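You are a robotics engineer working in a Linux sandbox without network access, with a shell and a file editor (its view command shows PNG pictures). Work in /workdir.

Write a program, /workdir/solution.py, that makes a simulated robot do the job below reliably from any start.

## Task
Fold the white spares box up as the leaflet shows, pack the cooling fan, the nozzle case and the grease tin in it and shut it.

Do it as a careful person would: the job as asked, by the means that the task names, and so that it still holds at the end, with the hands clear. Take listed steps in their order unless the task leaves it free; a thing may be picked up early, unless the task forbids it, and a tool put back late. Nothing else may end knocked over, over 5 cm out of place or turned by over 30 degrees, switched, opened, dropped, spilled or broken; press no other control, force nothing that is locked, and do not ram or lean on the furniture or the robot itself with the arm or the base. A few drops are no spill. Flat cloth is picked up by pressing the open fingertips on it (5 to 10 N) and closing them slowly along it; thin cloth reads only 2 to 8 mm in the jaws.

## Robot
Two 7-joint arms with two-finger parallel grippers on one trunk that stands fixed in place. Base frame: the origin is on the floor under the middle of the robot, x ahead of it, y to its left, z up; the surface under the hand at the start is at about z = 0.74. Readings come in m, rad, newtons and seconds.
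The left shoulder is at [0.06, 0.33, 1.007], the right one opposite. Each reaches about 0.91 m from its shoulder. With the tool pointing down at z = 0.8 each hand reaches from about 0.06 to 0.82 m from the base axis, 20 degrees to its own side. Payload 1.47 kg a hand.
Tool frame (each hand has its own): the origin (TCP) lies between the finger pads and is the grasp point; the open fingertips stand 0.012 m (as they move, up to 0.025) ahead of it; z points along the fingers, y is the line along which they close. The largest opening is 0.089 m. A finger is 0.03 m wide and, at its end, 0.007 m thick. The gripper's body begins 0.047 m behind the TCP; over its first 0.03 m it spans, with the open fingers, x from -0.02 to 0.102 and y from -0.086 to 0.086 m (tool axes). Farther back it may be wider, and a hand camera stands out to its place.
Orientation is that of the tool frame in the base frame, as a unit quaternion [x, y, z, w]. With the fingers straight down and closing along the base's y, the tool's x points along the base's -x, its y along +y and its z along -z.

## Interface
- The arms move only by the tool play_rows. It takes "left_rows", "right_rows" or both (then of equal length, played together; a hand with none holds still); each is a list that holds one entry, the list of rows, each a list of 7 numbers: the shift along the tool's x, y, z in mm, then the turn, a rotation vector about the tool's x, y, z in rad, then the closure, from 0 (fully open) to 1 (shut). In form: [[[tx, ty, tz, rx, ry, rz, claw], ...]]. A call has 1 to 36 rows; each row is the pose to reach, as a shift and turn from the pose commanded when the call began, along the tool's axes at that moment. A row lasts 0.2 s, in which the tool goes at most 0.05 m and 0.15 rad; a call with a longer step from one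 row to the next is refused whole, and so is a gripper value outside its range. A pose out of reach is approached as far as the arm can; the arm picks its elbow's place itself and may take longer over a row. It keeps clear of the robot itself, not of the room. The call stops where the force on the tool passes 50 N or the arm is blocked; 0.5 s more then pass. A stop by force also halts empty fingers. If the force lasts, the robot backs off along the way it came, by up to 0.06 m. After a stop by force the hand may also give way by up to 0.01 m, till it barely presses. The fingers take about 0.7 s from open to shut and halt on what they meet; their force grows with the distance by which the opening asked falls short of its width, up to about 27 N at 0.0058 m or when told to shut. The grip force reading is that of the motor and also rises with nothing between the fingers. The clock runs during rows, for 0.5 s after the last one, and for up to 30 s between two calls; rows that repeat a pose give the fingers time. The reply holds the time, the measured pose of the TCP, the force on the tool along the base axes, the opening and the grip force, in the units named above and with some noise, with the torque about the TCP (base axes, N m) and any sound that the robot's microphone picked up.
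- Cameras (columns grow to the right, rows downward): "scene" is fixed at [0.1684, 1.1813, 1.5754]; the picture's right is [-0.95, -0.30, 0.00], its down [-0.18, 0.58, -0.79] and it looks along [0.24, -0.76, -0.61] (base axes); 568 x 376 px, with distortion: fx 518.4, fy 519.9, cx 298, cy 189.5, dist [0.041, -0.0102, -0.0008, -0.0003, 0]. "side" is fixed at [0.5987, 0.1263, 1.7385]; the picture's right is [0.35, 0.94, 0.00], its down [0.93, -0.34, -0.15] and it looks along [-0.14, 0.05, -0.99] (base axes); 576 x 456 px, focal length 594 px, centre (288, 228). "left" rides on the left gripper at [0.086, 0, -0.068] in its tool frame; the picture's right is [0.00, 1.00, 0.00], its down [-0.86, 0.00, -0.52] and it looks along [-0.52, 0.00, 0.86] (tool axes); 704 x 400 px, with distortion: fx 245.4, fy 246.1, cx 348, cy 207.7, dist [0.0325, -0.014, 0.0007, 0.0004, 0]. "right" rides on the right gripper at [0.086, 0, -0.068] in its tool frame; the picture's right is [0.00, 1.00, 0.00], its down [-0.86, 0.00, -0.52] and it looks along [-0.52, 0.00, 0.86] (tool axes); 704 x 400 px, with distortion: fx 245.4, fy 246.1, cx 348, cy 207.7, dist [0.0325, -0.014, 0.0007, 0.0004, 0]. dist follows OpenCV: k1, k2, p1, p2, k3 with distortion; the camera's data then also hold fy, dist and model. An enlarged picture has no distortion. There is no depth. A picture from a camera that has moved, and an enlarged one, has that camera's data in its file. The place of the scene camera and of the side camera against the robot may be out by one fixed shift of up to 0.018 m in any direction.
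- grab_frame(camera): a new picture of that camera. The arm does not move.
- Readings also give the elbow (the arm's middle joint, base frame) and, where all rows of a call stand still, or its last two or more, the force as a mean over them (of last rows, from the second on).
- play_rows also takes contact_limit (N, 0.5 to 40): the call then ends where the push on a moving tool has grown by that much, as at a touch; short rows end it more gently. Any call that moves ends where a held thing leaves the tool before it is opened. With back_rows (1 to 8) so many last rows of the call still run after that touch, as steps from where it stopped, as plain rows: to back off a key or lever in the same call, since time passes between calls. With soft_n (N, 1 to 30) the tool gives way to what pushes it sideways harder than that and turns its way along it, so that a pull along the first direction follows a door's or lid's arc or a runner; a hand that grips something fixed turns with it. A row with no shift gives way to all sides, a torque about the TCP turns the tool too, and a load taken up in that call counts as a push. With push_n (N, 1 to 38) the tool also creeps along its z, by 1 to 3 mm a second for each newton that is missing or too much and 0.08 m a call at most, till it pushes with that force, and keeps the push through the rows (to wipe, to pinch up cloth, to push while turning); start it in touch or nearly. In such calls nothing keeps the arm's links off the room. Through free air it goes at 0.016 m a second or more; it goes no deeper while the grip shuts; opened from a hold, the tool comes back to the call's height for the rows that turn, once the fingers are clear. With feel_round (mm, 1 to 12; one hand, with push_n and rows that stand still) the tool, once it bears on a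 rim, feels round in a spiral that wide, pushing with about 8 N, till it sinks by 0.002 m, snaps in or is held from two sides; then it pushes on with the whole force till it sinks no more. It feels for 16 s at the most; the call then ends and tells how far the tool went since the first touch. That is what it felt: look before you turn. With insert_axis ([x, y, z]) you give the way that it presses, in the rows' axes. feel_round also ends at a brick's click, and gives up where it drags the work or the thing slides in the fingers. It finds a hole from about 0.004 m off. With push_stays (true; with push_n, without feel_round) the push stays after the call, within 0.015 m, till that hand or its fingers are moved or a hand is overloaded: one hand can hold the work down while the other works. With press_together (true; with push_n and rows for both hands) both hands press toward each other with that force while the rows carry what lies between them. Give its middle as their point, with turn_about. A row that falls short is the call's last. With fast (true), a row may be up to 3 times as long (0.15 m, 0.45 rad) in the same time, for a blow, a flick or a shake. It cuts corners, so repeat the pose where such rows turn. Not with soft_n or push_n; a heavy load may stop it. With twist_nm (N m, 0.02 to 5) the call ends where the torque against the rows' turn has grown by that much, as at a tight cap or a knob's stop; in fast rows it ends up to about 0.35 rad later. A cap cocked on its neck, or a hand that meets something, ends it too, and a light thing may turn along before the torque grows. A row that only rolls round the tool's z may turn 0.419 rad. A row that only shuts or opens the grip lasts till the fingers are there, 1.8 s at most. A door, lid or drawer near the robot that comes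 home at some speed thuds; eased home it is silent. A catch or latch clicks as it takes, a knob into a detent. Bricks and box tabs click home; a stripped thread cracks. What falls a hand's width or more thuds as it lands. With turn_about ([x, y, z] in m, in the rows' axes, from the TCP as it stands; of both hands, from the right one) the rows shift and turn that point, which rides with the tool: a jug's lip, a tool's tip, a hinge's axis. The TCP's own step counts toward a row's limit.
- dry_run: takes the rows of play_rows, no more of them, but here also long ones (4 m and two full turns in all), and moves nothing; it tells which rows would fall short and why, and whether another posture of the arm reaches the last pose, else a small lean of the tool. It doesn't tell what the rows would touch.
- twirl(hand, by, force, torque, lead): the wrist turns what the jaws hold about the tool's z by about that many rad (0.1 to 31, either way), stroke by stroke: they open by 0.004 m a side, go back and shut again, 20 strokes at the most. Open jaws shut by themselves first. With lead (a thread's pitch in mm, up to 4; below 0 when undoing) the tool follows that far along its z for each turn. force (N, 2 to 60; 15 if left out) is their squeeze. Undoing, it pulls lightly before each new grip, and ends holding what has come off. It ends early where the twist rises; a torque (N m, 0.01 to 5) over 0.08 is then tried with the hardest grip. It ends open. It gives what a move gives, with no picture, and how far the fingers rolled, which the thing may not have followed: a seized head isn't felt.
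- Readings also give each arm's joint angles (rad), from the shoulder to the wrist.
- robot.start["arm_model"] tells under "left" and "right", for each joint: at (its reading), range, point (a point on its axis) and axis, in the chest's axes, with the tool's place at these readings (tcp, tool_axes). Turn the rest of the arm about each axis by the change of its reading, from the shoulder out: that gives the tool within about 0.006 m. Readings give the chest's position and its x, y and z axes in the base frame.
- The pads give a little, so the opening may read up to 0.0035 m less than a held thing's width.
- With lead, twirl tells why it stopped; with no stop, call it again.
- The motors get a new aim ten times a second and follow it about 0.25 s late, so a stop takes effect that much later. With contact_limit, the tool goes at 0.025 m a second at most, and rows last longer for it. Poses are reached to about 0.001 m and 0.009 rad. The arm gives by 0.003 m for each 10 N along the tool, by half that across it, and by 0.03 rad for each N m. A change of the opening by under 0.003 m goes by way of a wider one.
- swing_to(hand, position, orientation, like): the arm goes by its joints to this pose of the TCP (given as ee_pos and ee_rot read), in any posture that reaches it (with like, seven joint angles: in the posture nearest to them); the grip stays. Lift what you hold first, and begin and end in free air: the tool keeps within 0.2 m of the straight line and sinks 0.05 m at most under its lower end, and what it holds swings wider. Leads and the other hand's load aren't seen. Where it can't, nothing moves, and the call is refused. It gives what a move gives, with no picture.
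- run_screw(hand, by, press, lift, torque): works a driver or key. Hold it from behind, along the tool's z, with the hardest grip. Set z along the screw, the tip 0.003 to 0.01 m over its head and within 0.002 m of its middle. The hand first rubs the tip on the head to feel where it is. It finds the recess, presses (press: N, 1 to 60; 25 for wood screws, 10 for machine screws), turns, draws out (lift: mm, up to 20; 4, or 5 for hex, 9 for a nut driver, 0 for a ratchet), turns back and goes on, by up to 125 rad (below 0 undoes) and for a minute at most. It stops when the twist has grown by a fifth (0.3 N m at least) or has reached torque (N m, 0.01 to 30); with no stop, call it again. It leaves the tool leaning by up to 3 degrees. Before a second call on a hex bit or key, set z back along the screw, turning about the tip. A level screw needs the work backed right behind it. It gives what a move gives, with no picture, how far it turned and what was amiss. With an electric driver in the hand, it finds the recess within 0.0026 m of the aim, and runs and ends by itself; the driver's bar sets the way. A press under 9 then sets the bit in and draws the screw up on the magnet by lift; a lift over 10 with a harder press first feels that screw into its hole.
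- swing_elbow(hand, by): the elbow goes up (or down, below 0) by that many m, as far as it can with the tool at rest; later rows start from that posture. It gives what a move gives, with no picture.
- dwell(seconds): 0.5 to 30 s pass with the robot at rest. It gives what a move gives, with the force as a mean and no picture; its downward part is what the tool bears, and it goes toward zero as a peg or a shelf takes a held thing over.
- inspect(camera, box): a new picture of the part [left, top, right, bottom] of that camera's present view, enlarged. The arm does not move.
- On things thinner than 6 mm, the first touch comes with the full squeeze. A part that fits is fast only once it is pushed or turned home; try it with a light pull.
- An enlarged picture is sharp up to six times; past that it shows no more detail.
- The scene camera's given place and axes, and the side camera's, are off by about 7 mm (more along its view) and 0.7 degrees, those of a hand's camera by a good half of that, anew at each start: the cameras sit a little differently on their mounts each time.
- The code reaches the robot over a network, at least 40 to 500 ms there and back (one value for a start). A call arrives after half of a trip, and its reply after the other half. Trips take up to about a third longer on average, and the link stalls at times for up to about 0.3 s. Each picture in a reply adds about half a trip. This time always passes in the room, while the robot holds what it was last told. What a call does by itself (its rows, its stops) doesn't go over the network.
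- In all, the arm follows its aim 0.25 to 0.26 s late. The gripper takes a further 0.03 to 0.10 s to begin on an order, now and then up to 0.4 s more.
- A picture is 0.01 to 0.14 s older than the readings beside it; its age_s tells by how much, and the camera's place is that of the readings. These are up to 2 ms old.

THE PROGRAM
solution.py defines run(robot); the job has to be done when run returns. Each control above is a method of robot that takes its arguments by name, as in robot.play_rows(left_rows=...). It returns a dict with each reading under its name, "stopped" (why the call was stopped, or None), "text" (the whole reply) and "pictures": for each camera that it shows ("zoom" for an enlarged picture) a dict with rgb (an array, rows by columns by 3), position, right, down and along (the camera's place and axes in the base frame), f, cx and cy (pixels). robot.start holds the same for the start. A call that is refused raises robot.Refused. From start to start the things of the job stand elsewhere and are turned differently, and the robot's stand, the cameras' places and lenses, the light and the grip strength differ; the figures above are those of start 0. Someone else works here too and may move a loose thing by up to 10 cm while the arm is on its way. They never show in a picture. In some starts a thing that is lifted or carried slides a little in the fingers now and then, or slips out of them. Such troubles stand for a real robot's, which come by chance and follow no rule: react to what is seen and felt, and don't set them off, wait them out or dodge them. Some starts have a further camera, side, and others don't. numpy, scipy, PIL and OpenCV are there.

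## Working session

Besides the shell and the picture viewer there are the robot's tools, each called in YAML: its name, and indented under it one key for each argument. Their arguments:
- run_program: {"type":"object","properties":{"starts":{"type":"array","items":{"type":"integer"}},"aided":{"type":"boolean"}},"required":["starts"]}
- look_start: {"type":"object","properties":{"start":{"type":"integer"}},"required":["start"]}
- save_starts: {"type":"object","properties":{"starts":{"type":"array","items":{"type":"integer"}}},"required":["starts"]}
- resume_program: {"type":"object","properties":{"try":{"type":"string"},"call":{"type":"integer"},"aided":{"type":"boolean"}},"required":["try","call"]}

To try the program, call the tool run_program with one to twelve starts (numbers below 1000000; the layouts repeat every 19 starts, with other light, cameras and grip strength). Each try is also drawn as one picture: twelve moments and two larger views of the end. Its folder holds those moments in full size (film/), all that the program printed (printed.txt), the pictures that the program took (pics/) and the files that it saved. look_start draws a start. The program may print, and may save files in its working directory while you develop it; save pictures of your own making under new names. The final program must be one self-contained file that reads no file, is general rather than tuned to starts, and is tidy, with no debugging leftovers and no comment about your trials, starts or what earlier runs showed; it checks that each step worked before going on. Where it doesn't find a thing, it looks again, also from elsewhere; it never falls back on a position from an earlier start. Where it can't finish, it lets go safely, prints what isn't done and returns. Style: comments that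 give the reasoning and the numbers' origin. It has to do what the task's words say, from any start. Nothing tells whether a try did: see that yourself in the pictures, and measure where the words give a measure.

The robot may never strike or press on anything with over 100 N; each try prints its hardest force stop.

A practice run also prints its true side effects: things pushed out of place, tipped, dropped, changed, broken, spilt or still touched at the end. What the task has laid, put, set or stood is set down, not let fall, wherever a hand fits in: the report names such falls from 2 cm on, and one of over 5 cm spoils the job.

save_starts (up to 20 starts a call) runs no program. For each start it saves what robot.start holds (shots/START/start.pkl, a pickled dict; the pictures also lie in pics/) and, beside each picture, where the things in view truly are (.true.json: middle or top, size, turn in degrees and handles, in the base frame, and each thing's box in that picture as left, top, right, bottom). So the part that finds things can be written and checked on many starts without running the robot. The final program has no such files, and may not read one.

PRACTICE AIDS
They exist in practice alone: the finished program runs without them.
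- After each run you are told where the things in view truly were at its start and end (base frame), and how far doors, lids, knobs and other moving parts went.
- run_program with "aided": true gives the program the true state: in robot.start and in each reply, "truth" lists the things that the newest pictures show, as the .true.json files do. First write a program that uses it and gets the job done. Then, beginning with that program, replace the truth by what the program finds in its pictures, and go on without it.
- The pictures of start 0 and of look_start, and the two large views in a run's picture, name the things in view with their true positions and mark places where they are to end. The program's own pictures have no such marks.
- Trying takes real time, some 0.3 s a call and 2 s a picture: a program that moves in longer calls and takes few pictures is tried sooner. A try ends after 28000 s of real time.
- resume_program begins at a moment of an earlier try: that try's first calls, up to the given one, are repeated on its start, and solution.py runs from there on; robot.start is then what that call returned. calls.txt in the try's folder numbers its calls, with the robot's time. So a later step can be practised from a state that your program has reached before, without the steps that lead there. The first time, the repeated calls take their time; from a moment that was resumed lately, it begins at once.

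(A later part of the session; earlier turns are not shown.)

View /workdir/v/a.png

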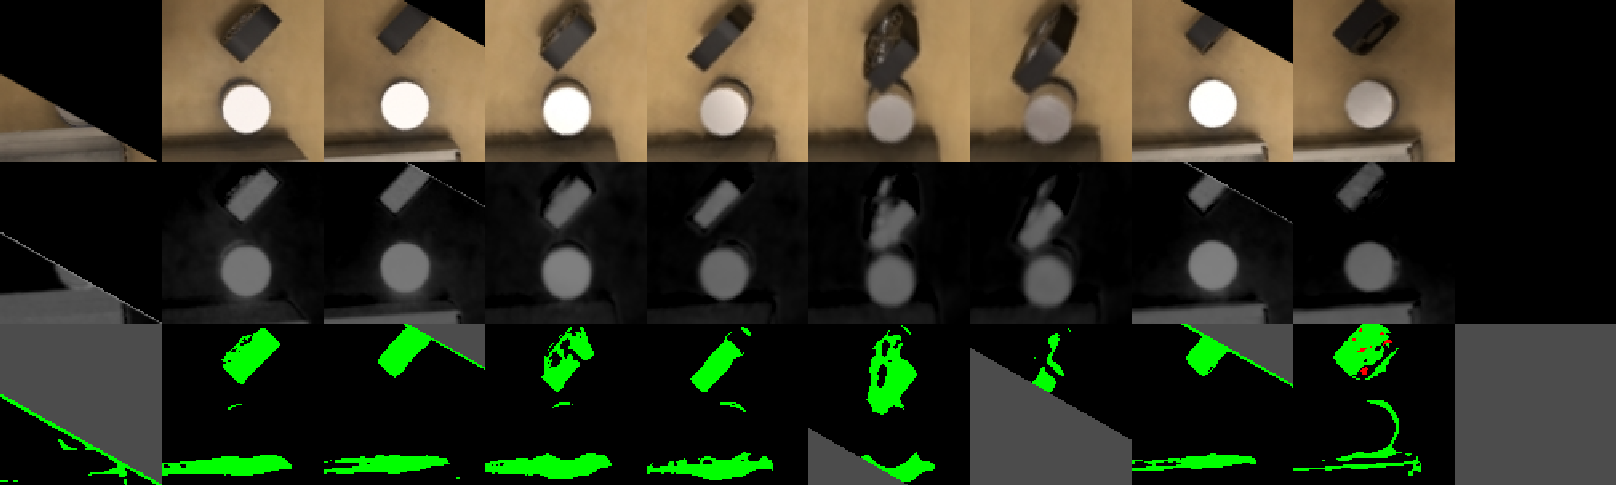

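```bash
cd /workdir && wc -l src/* && cat src/d_table.py
```

```text
  288 src/a_base.py
  102 src/b_box.py
  175 src/c_see.py
  113 src/d_table.py
   49 src/dev.txt
  215 src/i_poses.py
  390 src/j_job.py
  273 src/k_pack.py
  112 src/m_steps.py
   20 src/z_run.py
 1737 total


# ---------------------------------------------------------------------------------------------
# The table, the leaflet and the three spares
# ---------------------------------------------------------------------------------------------
SPARE_HEIGHT = 20.0
MESH = 1.5  # of the maps in which the spares are sought: about a pixel
SPARES = {'nozzle case': (78, 46), 'cooling fan': (50, 50), 'grease tin': (45, 45)}


def strongest_step(points, values, angles):
    """The straight line across which a map rises most: a frame on it, its x along the rise."""
    slope = np.dstack(np.gradient(cv2.GaussianBlur(np.float32(values), (0, 0), 1))[::-1])
    steep = np.linalg.norm(slope, axis=2) > 0.02
    found = []
    for angle in angles:
        way = vec(cos(angle), sin(angle))
        rise, edges = np.histogram(points[steep][:, :2] @ way, np.arange(-1500, 1500), weights=slope[steep] @ way)
        rise = gaussian_filter1d(rise, 4)
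        found.append((rise.max(), angle, edges[rise.argmax()] + 0.5))
    _, angle, offset = max(found)
    return turn('z', angle) @ shift(offset, 0, TABLE)


class Room:
    """The table's near edge and its two ends, and the leaflet's foot, from views of the flat blank."""

    def __init__(self, views, box):
        points = grid((500, 150), 680, 4, TABLE)
        votes = np.zeros(points.shape[:2])
        for view in views:
            blue, green, bright = (view.at(view.project(points), channel) for channel in range(3))
            votes += (abs(blue) < 0.16) & (abs(green) < 0.05) & (bright > -0.6)
        blank = box.cast(vec(*box.place[:2], 1e5), points.reshape(-1, 3) - (*box.place[:2], 1e5)) >= 0
        votes[cv2.dilate(np.uint8(blank.reshape(votes.shape)), np.ones((3, 3))) > 0] = len(views)
        votes = cv2.morphologyEx(votes, cv2.MORPH_CLOSE, np.ones((5, 5)))
        near = strongest_step(points, votes, np.arange(-40, 40, 0.5))
        heading = np.degrees(np.arctan2(near[1, 0], near[0, 0]))
        self.edges = [near] + [strongest_step(points, votes * (apply(inv(near), points)[..., 0] < 300), [heading + a])
                               for a in (90, -90)]
        hidden = (votes == 0) & (self.on_table(points) > 15)
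        self.leaflet = strongest_step(points, hidden & (apply(inv(near), points)[..., 0] < 640), heading + np.arange(-40, 40, 0.5))
        depth, along = apply(inv(self.leaflet), points[hidden])[:, :2].T
        along = np.sort(along[abs(depth - 16) < 10])
        self.leaflet_ends = max(np.split(along, np.flatnonzero(np.diff(along) > 12) + 1), key=len)[[0, -1]]

    def on_table(self, points):
        """How far inside the table's edges the points are."""
        return np.min([apply(inv(edge), points)[..., 0] for edge in self.edges], 0)

    def off_leaflet(self, points):
        """How far the points are from the leaflet, a tent 265 high whose face leans back 1 in 2."""
        depth, along, height = np.moveaxis(apply(inv(self.leaflet), points), -1, 0)
        return np.max([(height / 2 - depth) * 0.89, height - 265,
                       self.leaflet_ends[0] - along, along - self.leaflet_ends[1]], 0)


def tints(view, points):
    """For each spare, 1 where the view shows its colour at those points, else 0; nan where unseen."""
    pixels = view.project(points)
    blue, green, bright = (view.at(pixels, channel) for channel in range(3))
    orange, azure = green < 0.3 * np.maximum(blue, -0.6) - 0.08, blue > 0.75
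    black = (bright < -0.85) & (blue > -0.05) & ~orange & ~azure
    clear_of_fingers = pixels[..., 1] < view.lens[1, 2] + 0.17 * view.lens[1, 1]
    return np.where(np.isfinite(blue) & clear_of_fingers, [orange, black, azure], np.nan)


def blob_like(mask, points, size, tolerance):
    """The blob whose sides are nearest to that size, as (x, y, direction of its length), or None."""
    mask, found = cv2.morphologyEx(np.uint8(mask), cv2.MORPH_CLOSE, np.ones((5, 5))), None
    for contour in cv2.findContours(mask, cv2.RETR_EXTERNAL, cv2.CHAIN_APPROX_NONE)[0]:
        if len(contour) < 40:
            continue
        blob = cv2.drawContours(np.zeros_like(mask), [contour], -1, 1, -1)
        blob = cv2.morphologyEx(blob, cv2.MORPH_OPEN, cv2.getStructuringElement(cv2.MORPH_ELLIPSE, (5, 5))) > 0
        if blob.any():
            centre, sides, angle = cv2.minAreaRect(np.float32(points[blob][:, :2]))
            error = np.abs(np.sort(sides)[::-1] + MESH - size).max()
            if error < tolerance:
                tolerance, found = error, vec(*centre, angle + 90 * (sides[1] > sides[0]))
    return found


def find_spares(views, room, middle, half):
    """The spares that lie flat near `middle`. A point belongs to a spare's footprint if the views show
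    the spare's colour both there and near its height over it. Only the tin's lid is blue: its body
    mirrors the table. A blob more than 8 off the size is something else, or partly hidden."""
    low, layers = grid(middle, half, MESH, TABLE + 2), []
    for view in views:
        foot, top = tints(view, low), tints(view, low + (0, 0, SPARE_HEIGHT - 4))
        layers.append([*top[:2] * np.nan_to_num(foot[:2]), top[2]])
    masks = (mean_of(layers, 0) > 0.45) & (room.on_table(low) > 0) & (room.off_leaflet(low) > 0)
    found = {name: blob_like(mask, low, size, 8) for (name, size), mask in zip(SPARES.items(), masks)}
    return {name: spare for name, spare in found.items() if spare is not None}


def find_tumbled(view, room, name, middle, half):
    """That spare in any attitude, or None. Its place is exact only if the camera is straight above it."""
    points = grid(middle, half, MESH, TABLE + 40)
    mask = (tints(view, points)[list(SPARES).index(name)] > 0) & (room.on_table(points) > 0) & (room.off_leaflet(points) > 0)
    if name == 'cooling fan':  # deep shade by the wall is as dark as the fan's frame, but browner
        mask &= view.at(view.project(points), 0) > 0.3
    return blob_like(mask, points, (SPARES[name][0], 35), 36)


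def off_spares(spares, points):
    """How far the points are from the nearest of those spares."""
    distance = np.full(points.shape[:-1], 1000.0)
    for name, (x, y, angle) in spares.items():
        local = apply(inv(shift(x, y, TABLE) @ turn('z', angle)), points)
        outside = np.maximum(abs(local) - (SPARES[name][0] / 2, SPARES[name][1] / 2, SPARE_HEIGHT), 0)
        distance = np.minimum(distance, np.linalg.norm(outside, axis=-1))
    return distance
```

```bash
cd /workdir && cat src/k_pack.py src/m_steps.py src/z_run.py
```

```text
    def lift_lid(self):
        """Lifts lid and back wall by the flap, so that they stay far enough off the table for a finger."""
        arm = self.left

        def action():
            start = self.box.angle['back wall']
            arm.travel(self.box.pose @ astride_flap(start, 45, 70)[0], 45)
            self.play(arm, [astride_flap(start, 45)], speed=80)
            try:
                self.play(arm, [astride_flap(start, 0)], rest=4, loaded=True)
                dev(self, 'pinch', arm.width, self.box.pose[:3, :3].T @ arm.force)  #D
                self.play(arm, [astride_flap(a, 0) for a in np.linspace(start, 55, 7)[1:]], speed=80, loaded=True, rest=5)
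                dev(self, 'lifted', arm.width, self.box.pose[:3, :3].T @ arm.force)  #D
                self.play(arm, [astride_flap(40, 0), astride_flap(28, 0)], speed=80, loaded=True)
            finally:
                arm.go(arm.aim, 50, loaded=True, rest=2)
            self.play(arm, [astride_flap(28, 50, 75)], speed=80, loaded=True)
            self.box.angle['back wall'] = 16.0

        def check():
            self.look(arm, 200, {'back wall': (0, 45)})
            return self.box.angle['back wall'] > 10

        self.persist(arm, action, check, 'the lid does not come off the table')

    def stand_back(self):
        """Stands the back wall up against the ears. It springs back half way, clear of the packing."""
        arm = self.left

        def action():
            arm.perch(self.box.pose @ behind_lid(330, 160, 20)[0], 0)
            self.play(arm, [behind_lid(330, 30, 45), behind_lid(255, 28, 45)], speed=120)
            self.rig.ceiling = 240.0
            self.play(arm, [round_back_wall(a, np.interp(a, [40, 80], [45, 35])) for a in range(20, 101, 10)],
                      speed=100, loaded=True)
            dev(self, 'upright', self.box.pose[:3, :3].T @ arm.force)  #D
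            self.rig.call('dwell', seconds=20)
            self.play(arm, [round_back_wall(a, 40) for a in range(90, 34, -11)] + [behind_lid(320, 120, 30)],
                      speed=100, loaded=True)
            self.box.angle['back wall'] = 45.0

        def check():
            self.look(arm, 150, {'back wall': (0, 90)})
            return self.box.angle['back wall'] > 35

        self.persist(arm, action, check, 'the back wall does not stay up', tries=3)

    # ----- packing -----

    def in_box(self, spare):
        x, y, _ = apply(inv(self.box.pose), (*spare[:2], TABLE))
        return abs(x) < 88 and abs(y) < 75

    def spot(self, view, middle, half):
        """Notes the spares that the view shows near `middle`, and returns their names."""
        found = find_spares([view], self.room, middle, half)
        dev_spares(self, found)  #D
        self.spares.update(found)
        self.packed -= {name for name, spare in found.items() if not self.in_box(spare)}
        return set(found)

    def seek(self, name):
        """Looks for a spare where it was last seen, at the box, then over the whole table. One that has
        slipped onto the wall may have tumbled onto its edge, and is laid flat again."""
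        arm = self.right
        spots = [(*self.spares.pop(name)[:2], TABLE + 250)] if name in self.spares else []
        spots += [apply(self.box.pose, (0, -80, 280))] + [(x, y, HIGH) for y in (-200, -380, -20, 160) for x in (400, 520)]
        for _ in range(4):
            tumbled = []
            for spot in spots:
                arm.travel(arm.raised(shift(*spot) @ facing(-60), 0), OPEN, over=spot[2] - TABLE, strict=False)
                view = arm.view()
                if name in self.spot(view, spot, 330):
                    return
                tumbled.append(find_tumbled(view, self.room, name, self.box.place, 330))
            dev(self, 'tumbled', name, *tumbled)  #D
            if not any(self.pull_clear(name, spare) for spare in tumbled if spare is not None):
                break
        raise Trouble(f'the {name} is not to be seen')

    def pull_clear(self, name, spare):
        """A fingertip on the spare's top pulls it toward free room, if it can across the spare's length,
        so that one on edge falls flat. Returns whether the finger found it."""
        arm, others = self.right, {other: place for other, place in self.spares.items() if other != name}
        for _ in range(2):
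            arm.travel(arm.raised(put((*spare[:2], TABLE + 320), facing(-60), CAMERA), 0), OPEN, strict=False)
            spare = find_tumbled(arm.view(), self.room, name, spare, 90)
            if spare is None:
                return False
        top = shift(*spare[:2], TABLE)

        def room(direction):
            ahead = apply(top @ turn('z', direction), [(distance, 0, 10) for distance in range(0, 70, 5)])
            free = np.min([off_tray(apply(inv(self.box.pose), ahead)), off_spares(others, ahead),
                           self.room.on_table(ahead) - 30, self.room.off_leaflet(ahead)], 0)
            return min(free.min(), 0) + min(free[-1], 25) + 10 * abs(sin(direction - spare[2]))

        direction = max(spare[2] + vec(0, 90, 180, 270), key=room)
        pose = max((top @ turn('z', direction) @ put((3, 0, 0), facing(side), tip()) for side in (90, -90)),
                   key=lambda option: arm.to_spare(option[:3, 3], option)[1])
        arm.perch(pose, 0)
        arm.go(shift(z=90) @ pose)
        touched = arm.go(shift(z=15) @ pose, speed=20, contact_limit=3)
        dev(self, 'pull', name, spare, direction, touched, apply(arm.pose, tip()))  #D
        if touched:
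            arm.go(shift(45 * cos(direction), 45 * sin(direction)) @ arm.aim, speed=20, loaded=True, push=vec(0, 0, -4))
        arm.rise(110, speed=60)
        return touched

    def seek_all(self):
        for name in SPARES:
            if name not in self.spares:
                self.seek(name)

    def finger_room(self, name, pose, gap):
        """How near the fingers in that pose come to the tray and to the other spares."""
        points = apply(pose, finger_points(gap))
        others = {other: spare for other, spare in self.spares.items() if other != name}
        return min(off_spares(others, points).min(), off_tray(apply(inv(self.box.pose), points)).min())

    def grip_on(self, name):
        """The best way to take that spare: (ease, opening, pose with the fingertips at the table). The
        case has to be taken across its width and the fan by two of its sides; the tin is round. The
        hand leans toward its shoulder only for a spare that it can't reach otherwise."""
        arm, (x, y, angle), options = self.right, self.spares[name], []
        toward = np.degrees(np.arctan2(arm.shoulder[1] - y, arm.shoulder[0] - x))
        cameras = angle + np.arange(0, 360, {'nozzle case': 180, 'cooling fan': 90, 'grease tin': 15}[name])
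        for camera, lean, play in itertools.product(cameras, (0, 6, 12, 20), (22, 16, 10)):
            pose = gripping(name, x, y, camera, TABLE + CARD * self.in_box((x, y)), lean, toward)
            reach, roll = arm.to_spare(pose[:3, 3] + (0, 0, 85), pose)
            gap = SPARES[name][1] + play
            hand = apply(pose, hand_points(gap))
            body = apply(inv(self.box.pose), hand[4:])
            ease = min(self.finger_room(name, pose, gap) / 8, play / 22, (reach - 12) / 20, (roll - 3) / 20,
                       self.room.off_leaflet(hand).min() / 20, 1 if body[:, 1].max() < 110 else off_tray(body).min() / 20)
            # Pads that tilt against the spare's sides hold it by two edges only.
            ease -= lean / 100 + 2 * abs(pose[2, 1]) + (175 - roll) / 2000
            options.append((ease, gap, pose))
        return max(options, key=lambda option: option[0])

    def place_for(self, name):
        """The spare's place on the floor (box frame), or if something lies there, the nearest free one.
        The places keep clear of the wings and the flap, which come down inside the walls."""
        length, width = SPARES[name]
        body = np.array([(x * length / 2, y * width / 2, 15) for x in (-1, 0, 1) for y in (-1, 0, 1)])
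        others = {other: spare for other, spare in self.spares.items() if other != name}
        places = [(x, y) for x in range(-44, 45, 4) for y in range(-58 + length // 2, 68 - length // 2, 4)]
        for place in [PLACES[name]] + sorted(places, key=lambda p: np.linalg.norm(vec(*p) - PLACES[name])):
            pose = self.box.pose @ gripping(name, *place, 90, 8)
            if self.finger_room(name, pose, width + 9) > 2 and off_spares(others, apply(pose, body)).min() > 4:
                return place
        raise Trouble(f'there is no room for the {name}')

    def pick(self, name):
        """Takes the spare, if a last look from close above finds it where it was. Returns whether."""
        arm, width = self.right, SPARES[name][1]
        (_, gap, pose), known = self.grip_on(name), self.spares[name]
        arm.perch(pose, gap)
        arm.go(shift(z=85) @ pose)
        if name not in self.spot(arm.view(), known, 150):  # it is gone, or the lamp's glare hides it from here
            self.seek(name)
        ease, gap, pose = self.grip_on(name)
        if np.linalg.norm((self.spares[name] - known)[:2]) > 12 or ease < -0.3:
            return False
        arm.follow([*arm.between(arm.pose, shift(z=85) @ pose), (shift(z=85) @ pose, gap), shift(z=36) @ pose])
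        if arm.go(shift(z=5) @ pose, speed=25, contact_limit=8):
            raise Trouble(f'a finger came down on something beside the {name}')
        arm.go(arm.aim, 0, loaded=True, rest=3)
        dev(self, 'gripped', name, arm.width, arm.force)  #D
        if abs(arm.width - width) > 5:
            raise Trouble(f'the {name} is not between the fingers')
        self.picked_at = arm.pose
        return True

    def carry(self, name, place):
        """Into the box: just clear of the other spares as far as the wall, then just clear of that."""
        arm = self.right
        goal, start = self.box.pose @ gripping(name, *place, 90, 72), arm.pose
        way = [shift(z=28) @ start]
        line = np.linspace(start[:3, 3], goal[:3, 3], 40)
        near = np.flatnonzero(off_tray(apply(inv(self.box.pose), line)) < 55)[0]
        if near:
            outside = goal.copy()
            outside[:3, 3] = *line[near, :2], way[0][2, 3]
            way += [*arm.between(way[0], outside), arm.raised(outside, 0)]
        way.append(shift(z=goal[2, 3] - way[-1][2, 3]) @ way[-1])
        arm.follow([*way, *arm.between(way[-1], goal), goal], speed=120)
        dev(self, 'over', name, arm.width, arm.force)  #D
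        if arm.width < 12:
            raise Trouble(f'the {name} slipped out of the fingers')
        arm.go(shift(z=-33) @ goal, speed=60)
        self.set_down(24)
        self.spares[name] = vec(*apply(self.box.pose, (*place, 0))[:2], self.box.place[2] + 90)
        self.packed.add(name)

    def set_down(self, highest):
        """Lowers what the right hand holds till it touches. Lets go if the fingertips are then no higher
        than `highest`: a spare that has slid down in the grip touches early, but not as early as on another."""
        arm = self.right
        arm.go(shift(z=TABLE + 2 - apply(arm.pose, tip(arm.width))[2]) @ arm.pose, speed=20, contact_limit=3)
        height = apply(arm.pose, tip(arm.width))[2] - TABLE
        dev(self, 'set down', height, arm.width, arm.force)  #D
        if height > highest:
            raise Trouble('the spare does not get down')
        arm.go(arm.pose, arm.width + 9, rest=3)
        self.picked_at = None
        arm.rise(110, speed=80)

    def put_back(self):
        """After a mishap: what is still between the fingers goes back to where it was taken from."""
        arm = self.right
        if self.picked_at is not None and arm.width > 12:
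            arm.rise(100, speed=60)
            arm.follow([*arm.between(arm.pose, arm.raised(self.picked_at, 100)), arm.raised(self.picked_at, 100),
                        shift(z=30) @ self.picked_at], speed=100, strict=False)
            self.set_down(45)
        else:
            self.picked_at = None
            arm.go(arm.pose, min(OPEN, arm.width + 10), rest=2)
            arm.rise(110, speed=60)

    # ----- shutting -----

    def bring_lid_down(self):
        """The left hand brings the lid over while the right one backs the front wall, since nothing
        holds the box now. The right hand then bends the flap in and guides it down inside the wall.
        The lid has no stop and could be pressed into the box, so it is pressed level by position."""
        left, right = self.left, self.right

        def gently(arm, way, speed):
            self.play(arm, way, speed=speed, loaded=True)
            dev(self, 'shut ' + arm.side, self.box.pose[:3, :3].T @ arm.force)  #D
            if np.linalg.norm(arm.force) > 14:  # a lid that runs free takes 5 N at the most
                raise Trouble('the lid catches on something')

        def withdraw():
            y, z = apply(inv(self.box.pose) @ right.pose, tip(0, 0, -15))[1:]
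            self.play(right, [before_flap(min(y - 20, -100), z + 3), before_flap(-125, 110)], speed=60)

        right.perch(self.box.pose @ before_flap(-125, 110, 30)[0], 0, inward=42)
        self.play(right, [before_flap(-125, 110, 30)])
        self.play(right, [before_flap(-100, 44, 30), before_flap(-83.5, 44, 30)], speed=80)
        behind = self.box.pose @ shift(y=70, z=25) @ round_back_wall(30, 55, OPEN)[0]  # the lower finger just clears the table
        left.perch(behind, OPEN)
        left.go(behind)
        try:
            gently(left, [round_back_wall(a, np.interp(a, [40, 90], [55, 40]), OPEN) for a in np.linspace(30, 100, 6)], 100)
            gently(left, [on_lid(75, 125), *map(on_lid, (70, 60, 50, 40))], 70)
            gently(left, [on_lid(32), on_lid(24)], 40)
            gently(right, [before_flap(-105, 50, 30), before_flap(-110, 112), on_flap(24, 50), on_flap(24, 66)], 80)
            gently(right, [on_flap(24, 85), on_flap(24, 100), on_flap(23, 118)], 30)
            gently(right, [on_flap(18, 118), on_flap(13.5, 116)], 30)
            gently(left, [behind_lid(4.2, 65.5, 24, OPEN)], 30)
        except Trouble:
            withdraw()
            left.go(shift(*self.box.pose[:3, :3] @ (0, 20, 80)) @ left.pose, speed=60)
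            raise
        withdraw()
        self.play(left, [behind_lid(4.2, 52, 24, OPEN)], speed=15, loaded=True, contact_limit=15)
        dev(self, 'level', apply(inv(self.box.pose) @ left.pose, tip(OPEN, 1)), self.box.pose[:3, :3].T @ left.force)  #D
        self.rig.call('dwell', seconds=30)
        self.play(left, [behind_lid(8, 62, 24, OPEN)], speed=10)
        self.play(left, [behind_lid(25, 140, 24, OPEN)], speed=80)

    def press_lid(self):
        """Presses a lid level that stands only a little proud."""
        arm = self.right
        arm.travel(self.box.pose @ before_flap(-40, 100, 0)[0], 0)
        self.play(arm, [before_flap(-40, 52, 0)], speed=25, contact_limit=15)
        dev(self, 'pressed', apply(inv(self.box.pose) @ arm.pose, tip()), arm.force)  #D
        self.rig.call('dwell', seconds=20)
        arm.rise(110, speed=30)

    # ----- the steps of the leaflet -----

    def fold_sides(self):
        self.stage(tray_poses(self.left, self.right), lid_poses(self.left, self.right))
        self.hold(self.right, -55, 27, 130)
        for side in SIDES.values():
            self.fold(f'{side} side', 158, 30, 82, 130)

    def fold_ears(self):
        for s in (1, -1):
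            self.fold_ear(self.left, s)
        self.left.rise(150)
        self.release()
        self.hold(self.left, 35, 30, -110)
        for s in (1, -1):
            self.fold_ear(self.right, s)
            self.square_side(s)

    def lock_front(self):
        def action():
            self.rig.clicks = 0
            self.tuck_in()
            self.seat()
            self.locked = True
            self.box.angle.update(dict.fromkeys(LOCKED, 90.0))

        def check():
            place = self.box.place
            self.look(self.right, -110, None if self.locked else
                      {'inner wall': (1, 99), 'wall top': (1, 99), 'front wall': (30, 99)})
            if not self.locked and np.abs(self.box.place - place).max() < 8:
                self.box.place = place  # it is pinned down, and a half-rolled wall misleads the fit
            return self.locked

        self.raise_front()
        self.persist(self.right, action, check, 'the front wall does not lock', tries=3)
        self.release()

    def fold_lid(self):
        self.stage(lid_poses(self.left, self.right))
        self.hold(self.right, 170, 25, 270)
        for side in SIDES.values():
            self.fold(f'{side} lid wing', 168, 15, 91, 270)
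        self.fold('lid flap', 135, 0, 55, 230)  # from farther back it would be seen edge-on
        self.release(park=False)

    def raise_back(self):
        self.hold(self.right, 25, 16, 200)  # the long lever takes under 5 N
        self.lift_lid()
        self.stand_back()
        self.park(self.left)
        self.release(park=False)

    def pack(self):
        misses = 0
        for _ in range(24):
            self.spot(self.look(self.right, -120), apply(self.box.pose, (0, -160, 0)), 300)
            loose = [name for name in SPARES if name not in self.packed]
            if not loose:
                return
            self.seek_all()
            # The easiest first, and of those the nearest: it makes room, and nothing is carried over it.
            name = max(loose, key=lambda n: min(self.grip_on(n)[0], 0.8)
                       - np.linalg.norm(self.spares[n][:2] - self.box.place[:2]) / 2000)
            misses += 1
            try:
                if misses > 8 and self.in_box(self.spares[name]):  # it fell in, and lies too tight to be taken again
                    self.packed.add(name)
                elif misses % 4 == 0:  # it lies against something, or not as it seems to
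                    self.pull_clear(name, self.spares[name])
                else:
                    place = self.place_for(name)
                    if self.pick(name):
                        misses = 0
                        self.carry(name, place)
            except Trouble as why:
                print(f'Trying again, as {why}.')
                self.put_back()
        raise Trouble('not all the spares are in the box')

    def shut(self):
        def gape():
            return 180 - self.box.angle['back wall'] - self.box.angle['lid']

        def action():
            if gape() < 14:
                self.press_lid()
            else:
                self.bring_lid_down()
            self.box.angle.update({'back wall': 88.0, 'lid': 91.0, 'lid flap': 89.0, 'left lid wing': 92.0, 'right lid wing': 92.0})

        def check():
            self.park(self.left)
            self.rig.call('dwell', seconds=10)
            view = self.look(self.right, -110, {'lid': (52, 100), 'back wall': (76, 91)})
            if any(map(self.in_box, find_spares([view], self.room, self.box.place, 120).values())):
                self.box.angle.update({'back wall': 70.0, 'lid': 46.0, 'lid flap': 60.0})  # sprung open
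            return self.box.angle['back wall'] > 83 and gape() < 5

        self.look(self.right, -120)
        self.persist(self.right, action, check, 'the lid does not stay shut')

    def let_go(self):
        """Leaves nothing held and both hands clear."""
        for arm in (self.right, self.left):
            try:
                if arm is self.right and self.picked_at is not None:
                    self.put_back()
                arm.rise(self.rig.ceiling, speed=60)
                self.park(arm)
            except Trouble as why:
                print(f'The {arm.side} hand stays where it is, as {why}.')


def run(robot):
    dev_prepare(robot)  #D
    job = Job(robot)
    steps = [('finding the blank', job.survey), ('folding the sides up', job.fold_sides),
             ('turning the ears in', job.fold_ears), ('locking the front wall', job.lock_front),
             ('folding the wings and the flap', job.fold_lid), ('raising the back wall', job.raise_back),
             ('packing the spares', job.pack), ('shutting the lid', job.shut)]
    steps = dev_start(job, steps)  #D
    try:
        while steps:
            dev_save(job, steps[0][1].__name__)  #D
            steps[0][1]()
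            steps.pop(0)
        print('The box is folded, packed and shut.')
    except Trouble as why:
        print(f'Stopped, as {why}. Not done: {", ".join(name for name, _ in steps)}.')
    dev_save(job, 'end')  #D
    job.let_go()
```

```bash
cd /workdir && cat t26.py x_p.py && sed -n 1,288p src/a_base.py
```

```text
exec(open('lib.py').read())
d='runs/061_start30'
s=pickle.load(open(d+'/state_end.pkl','rb'))
room=Room.__new__(Room);room.__dict__=s['room'];eye=Eye();eye.__dict__=s['arms']['right'][2]
fs=sorted(glob.glob(d+'/pics/*right.png'))[-11:-1]
rows=[]
for f in fs:
    v=View(load(f),eye);P=grid((448,-110),75,1.5,745);px=v.project(P)
    im=np.dstack([map_coordinates(cv2.undistort(load(f)['rgb'],v.lens,load(f)['dist'])[...,c],(px[...,1],px[...,0]),order=1) for c in (2,1,0)])
    b=np.uint8(np.clip(np.nan_to_num(v.at(px,0)),0,1.2)*210);t=np.nan_to_num(tints(v,P),nan=0.3)
    rows.append(np.vstack([im,np.dstack([b]*3),np.uint8(t.transpose(1,2,0)[...,::-1]*255)]));print(v.pose[:3,3])
cv2.imwrite('v/a.png',cv2.resize(np.hstack(rows),None,fx=1.6,fy=1.6,interpolation=0))
_pack = Job.pack
def pack(self):
    self.packed = set()
    self.spares.update({'nozzle case': vec(314, -221, 0), 'cooling fan': vec(449, -218, 0), 'grease tin': vec(620, -158, 0)})
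    _pack(self)
Job.pack = pack
import itertools
import re

import cv2
import numpy as np
from scipy.ndimage import gaussian_filter1d, map_coordinates
from scipy.optimize import least_squares, minimize
from scipy.spatial.transform import Rotation

# ---------------------------------------------------------------------------------------------
# Poses. Lengths are in mm and angles in degrees throughout; a pose is a 4 x 4 matrix.
# ---------------------------------------------------------------------------------------------


def sin(a):
    return np.sin(np.radians(a))


def cos(a):
    return np.cos(np.radians(a))


def vec(*v):
    return np.array(v, float)


def shift(x=0.0, y=0.0, z=0.0):
    pose = np.eye(4)
    pose[:3, 3] = x, y, z
    return pose


def turn(axis, angle):
    i, j = {'x': (1, 2), 'y': (2, 0), 'z': (0, 1)}[axis]
    pose = np.eye(4)
    pose[i, i] = pose[j, j] = cos(angle)
    pose[j, i], pose[i, j] = sin(angle), -sin(angle)
    return pose


inv = np.linalg.inv


def apply(pose, points):
    return np.asarray(points, float) @ pose[:3, :3].T + pose[:3, 3]


def facing(camera, lean=0.0, toward=0.0):
    """Fingers down, the hand's camera on the side `camera`, the wrist leaning to the side `toward`."""
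    return turn('z', toward) @ turn('y', lean) @ turn('z', camera - toward) @ turn('x', 180)


def put(point, attitude, tool_point):
    """The tool pose with that attitude which has `tool_point` (tool frame) at `point`."""
    return shift(*point) @ attitude @ shift(*(-np.asarray(tool_point, float)))


# ---------------------------------------------------------------------------------------------
# The arms
# ---------------------------------------------------------------------------------------------
OPEN = 89.0
CAMERA = (86, 0, -68)  # in the tool frame


def tip_z(gap):
    """How far the fingertips stand ahead of the TCP: they swing from 25 (shut) to 12 (open)."""
    return np.interp(gap, np.linspace(0, OPEN, 5), [25.0, 24.5, 22.3, 18.3, 12.0])


def tip(gap=0.0, finger=0, across=0.0):
    """A point on the fingertips: the middle (finger 0) or the end of a pad (finger -1 or 1)."""
    return vec(across, finger * gap / 2, tip_z(gap))


class Trouble(Exception):
    """A step that did not work."""


def hand_points(gap):
    """Corners of the hand in the tool frame: first the four of the fingertips, then the knuckles,
    the camera and the wrist."""
    return np.array([(x, y * (gap / 2 + 7), tip_z(gap)) for x in (-15, 15) for y in (-1, 1)]
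                    + [(x, y * (gap * 0.4 + 51), -50) for x in (-20, 20) for y in (-1, 1)]
                    + [(110, y, -68) for y in (-25, 25)]
                    + [(60 * cos(a), 60 * sin(a), z) for a in range(0, 360, 90) for z in (-120, -250)])


def finger_hull(gap, finger):
    """Corners that enclose one finger as the hand's camera sees it, in the tool frame."""
    return np.array([(x, finger * y, z) for x in (-15, 15) for y, z in (
        (gap / 2, tip_z(gap)), (gap / 2 + 7, tip_z(gap)), (gap / 2, -15), (0.42 * gap + 17, -35), (0.3 * gap, -35))])


class Arm:
    def __init__(self, rig, side):
        self.rig, self.side = rig, side
        self.sign = 1 if side == 'left' else -1
        self.shoulder = vec(60, 330 * self.sign, 1007)
        self.model = rig.last['arm_model'][side]
        self.aim, self.gap = self.pose, OPEN
        self.eye = Eye()

    def reading(self, name):
        return np.array(self.rig.last[f'{self.side}_{name}'], float)

    @property
    def pose(self):
        pose = shift(*self.reading('ee_pos') * 1000)
        pose[:3, :3] = Rotation.from_quat(self.reading('ee_rot')).as_matrix()
        return pose

    @property
    def force(self):
        return self.reading('ft_force')

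    @property
    def width(self):
        return float(self.reading('grip_width')) * 1000

    def posture(self, position, attitude):
        """For those tool poses, the stretch from shoulder to wrist and the angle of the last joint. By
        the arm's model the wrist's bend lies 247 behind the TCP and 76 toward the shoulder, and the
        last joint is at 0 with the camera pointing away from the shoulder."""
        back = self.shoulder - (position - 247 * attitude[:3, 2])
        along = back @ attitude[:3, 2]
        across = np.sqrt(np.sum(back ** 2, -1) - along ** 2)
        return np.hypot(along, across - 76), np.degrees(np.arctan2(back @ attitude[:3, 1], -back @ attitude[:3, 0]))

    def to_spare(self, position, attitude):
        """How far those poses are from the full stretch of 649 and from the last joint's stop at 175."""
        stretch, roll = self.posture(position, attitude)
        return 649 - stretch, 175 - abs(roll)

    def between(self, start, goal):
        """A pose halfway, turned the way round that keeps the last joint off its stop."""
        roll = self.posture(goal[:3, 3], goal)[1] - self.posture(start[:3, 3], start)[1]
        pose = start @ turn('z', roll / 2)
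        pose[:3, 3] = (start[:3, 3] + goal[:3, 3]) / 2
        return [pose] if abs(roll) > 100 else []

    def steps(self, way, speed):
        """Cuts a way (poses, or pairs of pose and finger gap) into rows of 0.2 s; speed in mm/s."""
        out, here, gap = [], self.aim, self.gap
        for item in way:
            goal, new_gap = item if isinstance(item, tuple) else (item, gap)
            move = inv(here) @ goal
            spin = Rotation.from_matrix(move[:3, :3]).as_rotvec()
            angle = np.linalg.norm(spin)
            n = int(np.ceil(max(1, np.linalg.norm(move[:3, 3]) / (0.2 * speed) - 1e-6, angle / 0.13 - 1e-6)))
            for k in np.arange(1, n + 1) / n:
                part = shift(*move[:3, 3] * k)
                part[:3, :3] = Rotation.from_rotvec(spin * k).as_matrix()
                out.append((here @ part, gap + (new_gap - gap) * k))
            here, gap = goal, new_gap
        return out

    def rows(self, steps):
        """Those steps as rows from the present aim, which then moves on to their end."""
        rows = []
        for pose, gap in steps:
            move = inv(self.aim) @ pose
            spin = Rotation.from_matrix(move[:3, :3]).as_rotvec()
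            rows.append([float(v) for v in (*move[:3, 3], *spin, np.clip(1 - gap / OPEN, 0, 1))])
        self.aim, self.gap = steps[-1]
        return {f'{self.side}_rows': [rows]}

    def follow(self, way, speed=200.0, rest=0, loaded=False, push=None, strict=True, **options):
        """Plays a way, then `rest` rows at its end. Rows count from the commanded pose, which in free
        air is the measured one; `loaded` carries on from the last aim, so that a preload stays. `push`
        is a force (base frame) that the tool keeps up meanwhile. Unless `strict`, it may fall short.
        Returns whether it ended at a touch."""
        if not loaded:
            self.aim = self.pose
        steps = self.steps(way, speed)
        steps += steps[-1:] * rest
        while steps:
            if push is not None:
                size = float(np.linalg.norm(push))
                options.update(push_n=size, insert_axis=[float(v) for v in self.aim[:3, :3].T @ push / size])
            stopped, done = self.rig.call('play_rows', **self.rows(steps[:36]), **options)['stopped'], 36
            if stopped:
                self.aim = self.pose
                if 'left the tool' in stopped:  # also said of card that brushed both fingers; a load is checked by width
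                    done = int(re.search(r'\d+|$', stopped)[0] or 1)
                    self.gap = steps[done - 1][1]
                elif 'contact_limit' in options:
                    return True
                else:
                    raise Trouble(f'the {self.side} hand was {stopped}')
            elif 'out of reach' in self.rig.last['text'] and np.linalg.norm((self.pose - self.aim)[:3, 3]) > 6:
                goal, self.aim = self.aim[:3, 3], self.pose
                if strict:
                    raise Trouble(f'the {self.side} hand does not get to {np.round(goal)}')
                break
            steps = self.steps(steps[done:], speed)
        return False

    def go(self, pose, gap=None, **options):
        return self.follow([(pose, self.gap if gap is None else gap)], **options)

    def drawn_in(self, pose, distance):
        inward = (self.shoulder - pose[:3, 3]) * (1, 1, 0)
        return shift(*inward / np.linalg.norm(inward) * distance) @ pose

    def raised(self, pose, height):
        """That pose with the TCP at least so high over the table, drawn in if the arm can't reach there."""
        pose = shift(z=max(0.0, TABLE + height - pose[2, 3])) @ pose
        return self.drawn_in(pose, 1.2 * max(0, 15 - self.to_spare(pose[:3, 3], pose)[0]))

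    def rise(self, height, speed=100.0):
        self.go(self.raised(self.pose, height), speed=speed, strict=False)

    def travel(self, pose, gap=None, over=0.0, strict=True):
        """To that pose by way of a height that clears the box, or a greater one."""
        up, across = (self.raised(end, max(over, self.rig.ceiling)) for end in (self.pose, pose))
        self.follow([up, *self.between(up, across), (across, self.gap if gap is None else gap), pose], strict=strict)

    def joints_for(self, pose, inward):
        """Joint angles for that pose, with the elbow swung inward from the top by that angle."""
        model, chest = self.model, vec(0, 0, self.shoulder[2])
        tool = shift(*vec(*model['tcp']) * 1000 + chest)
        tool[:3, :3] = np.transpose(model['tool_axes'])

        def misses(angles):
            moved, points = np.eye(4), []
            for angle, at, point, axis in zip(angles, model['at'], np.array(model['point']) * 1000 + chest, model['axis']):
                points.append(apply(moved, point))
                spin = np.eye(4)
                spin[:3, :3] = Rotation.from_rotvec(vec(*axis) * (angle - at)).as_matrix()
                moved = moved @ shift(*point) @ spin @ shift(*-point)
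            error, upper, whole = inv(pose) @ moved @ tool, points[3] - points[0], points[5] - points[0]
            side = np.cross(whole, (0, 0, self.sign))
            swing = np.arctan2(upper @ side, upper @ np.cross(side, whole) * self.sign / np.linalg.norm(whole))
            return np.r_[error[:3, 3] / 200, Rotation.from_matrix(error[:3, :3]).as_rotvec(), swing - np.radians(inward)]

        out = pose[:3, 3] - self.shoulder
        bearing, roll = -self.sign * np.degrees(np.arctan2(out[1], out[0])), -self.sign * self.posture(pose[:3, 3], pose)[1]
        guess = vec(bearing, 20, 0, 120, 0, 60, roll) + inward * vec(2, 0.3, -2, 0, 1, 0, -1)
        return least_squares(misses, np.radians(guess), xtol=1e-4).x

    def swing(self, pose, inward=0.0):
        """By the joints to a pose high over the table, into the posture with that swing of the elbow."""
        like = self.joints_for(pose, inward)
        if np.abs(like - self.reading('joint angles')).max() > 0.15 or np.linalg.norm((pose - self.pose)[:3, 3]) > 8:
            self.rig.call('swing_to', hand=self.side, position=[float(v) for v in pose[:3, 3] / 1000], like=list(like),
                          orientation=[float(v) for v in Rotation.from_matrix(pose[:3, :3]).as_quat()])
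            self.aim = self.pose

    def perch(self, pose, gap=None, inward=0.0):
        """To high above that pose, and there into a known posture. Rows move the joints as little as
        they can, so the elbow drifts, and from a chance posture the shoulder soon meets its stop."""
        pose = self.raised(pose, max(190, self.rig.ceiling))
        tilt = self.joints_for(pose, inward)[1]
        if abs(tilt) < 0.1:  # an upright upper arm puts two joints in line, and leaves their angles to chance
            pose = self.drawn_in(pose, -np.copysign(45, tilt))
        self.travel(pose, gap, over=190, strict=False)
        for _ in range(3):
            try:
                if self.pose[2, 3] > TABLE + 170:
                    self.swing(pose, inward)
                    return
            except Trouble as why:
                print(f'Trying from elsewhere, as {why}.')
            self.go(shift(0, 60 * self.sign, 50) @ self.pose, gap, strict=False)
        self.travel(pose, over=190, strict=False)

    def view(self):
        picture = self.rig.call('grab_frame', camera=self.side)['pictures'][self.side]
        return View(picture, self.eye, [apply(self.pose, finger_hull(self.width, finger)) for finger in (-1, 1)])


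class Rig:
    def __init__(self, robot):
        self.robot, self.last = robot, robot.start
        self.left, self.right = Arm(self, 'left'), Arm(self, 'right')
        self.clicks = 0
        self.ceiling = 100.0  # a TCP this high clears the box

    def call(self, name, **arguments):
        try:
            reply = getattr(self.robot, name)(**arguments)
        except self.robot.Refused as why:
            raise Trouble(f'{name} was refused: {why}') from why
        dev_call(self, name, arguments, reply)  #D
        if 'left_ee_pos' in reply:
            self.last = reply
        self.clicks += sum(line.count('click') for line in reply['text'].splitlines() if line.startswith('heard'))
        return reply
```

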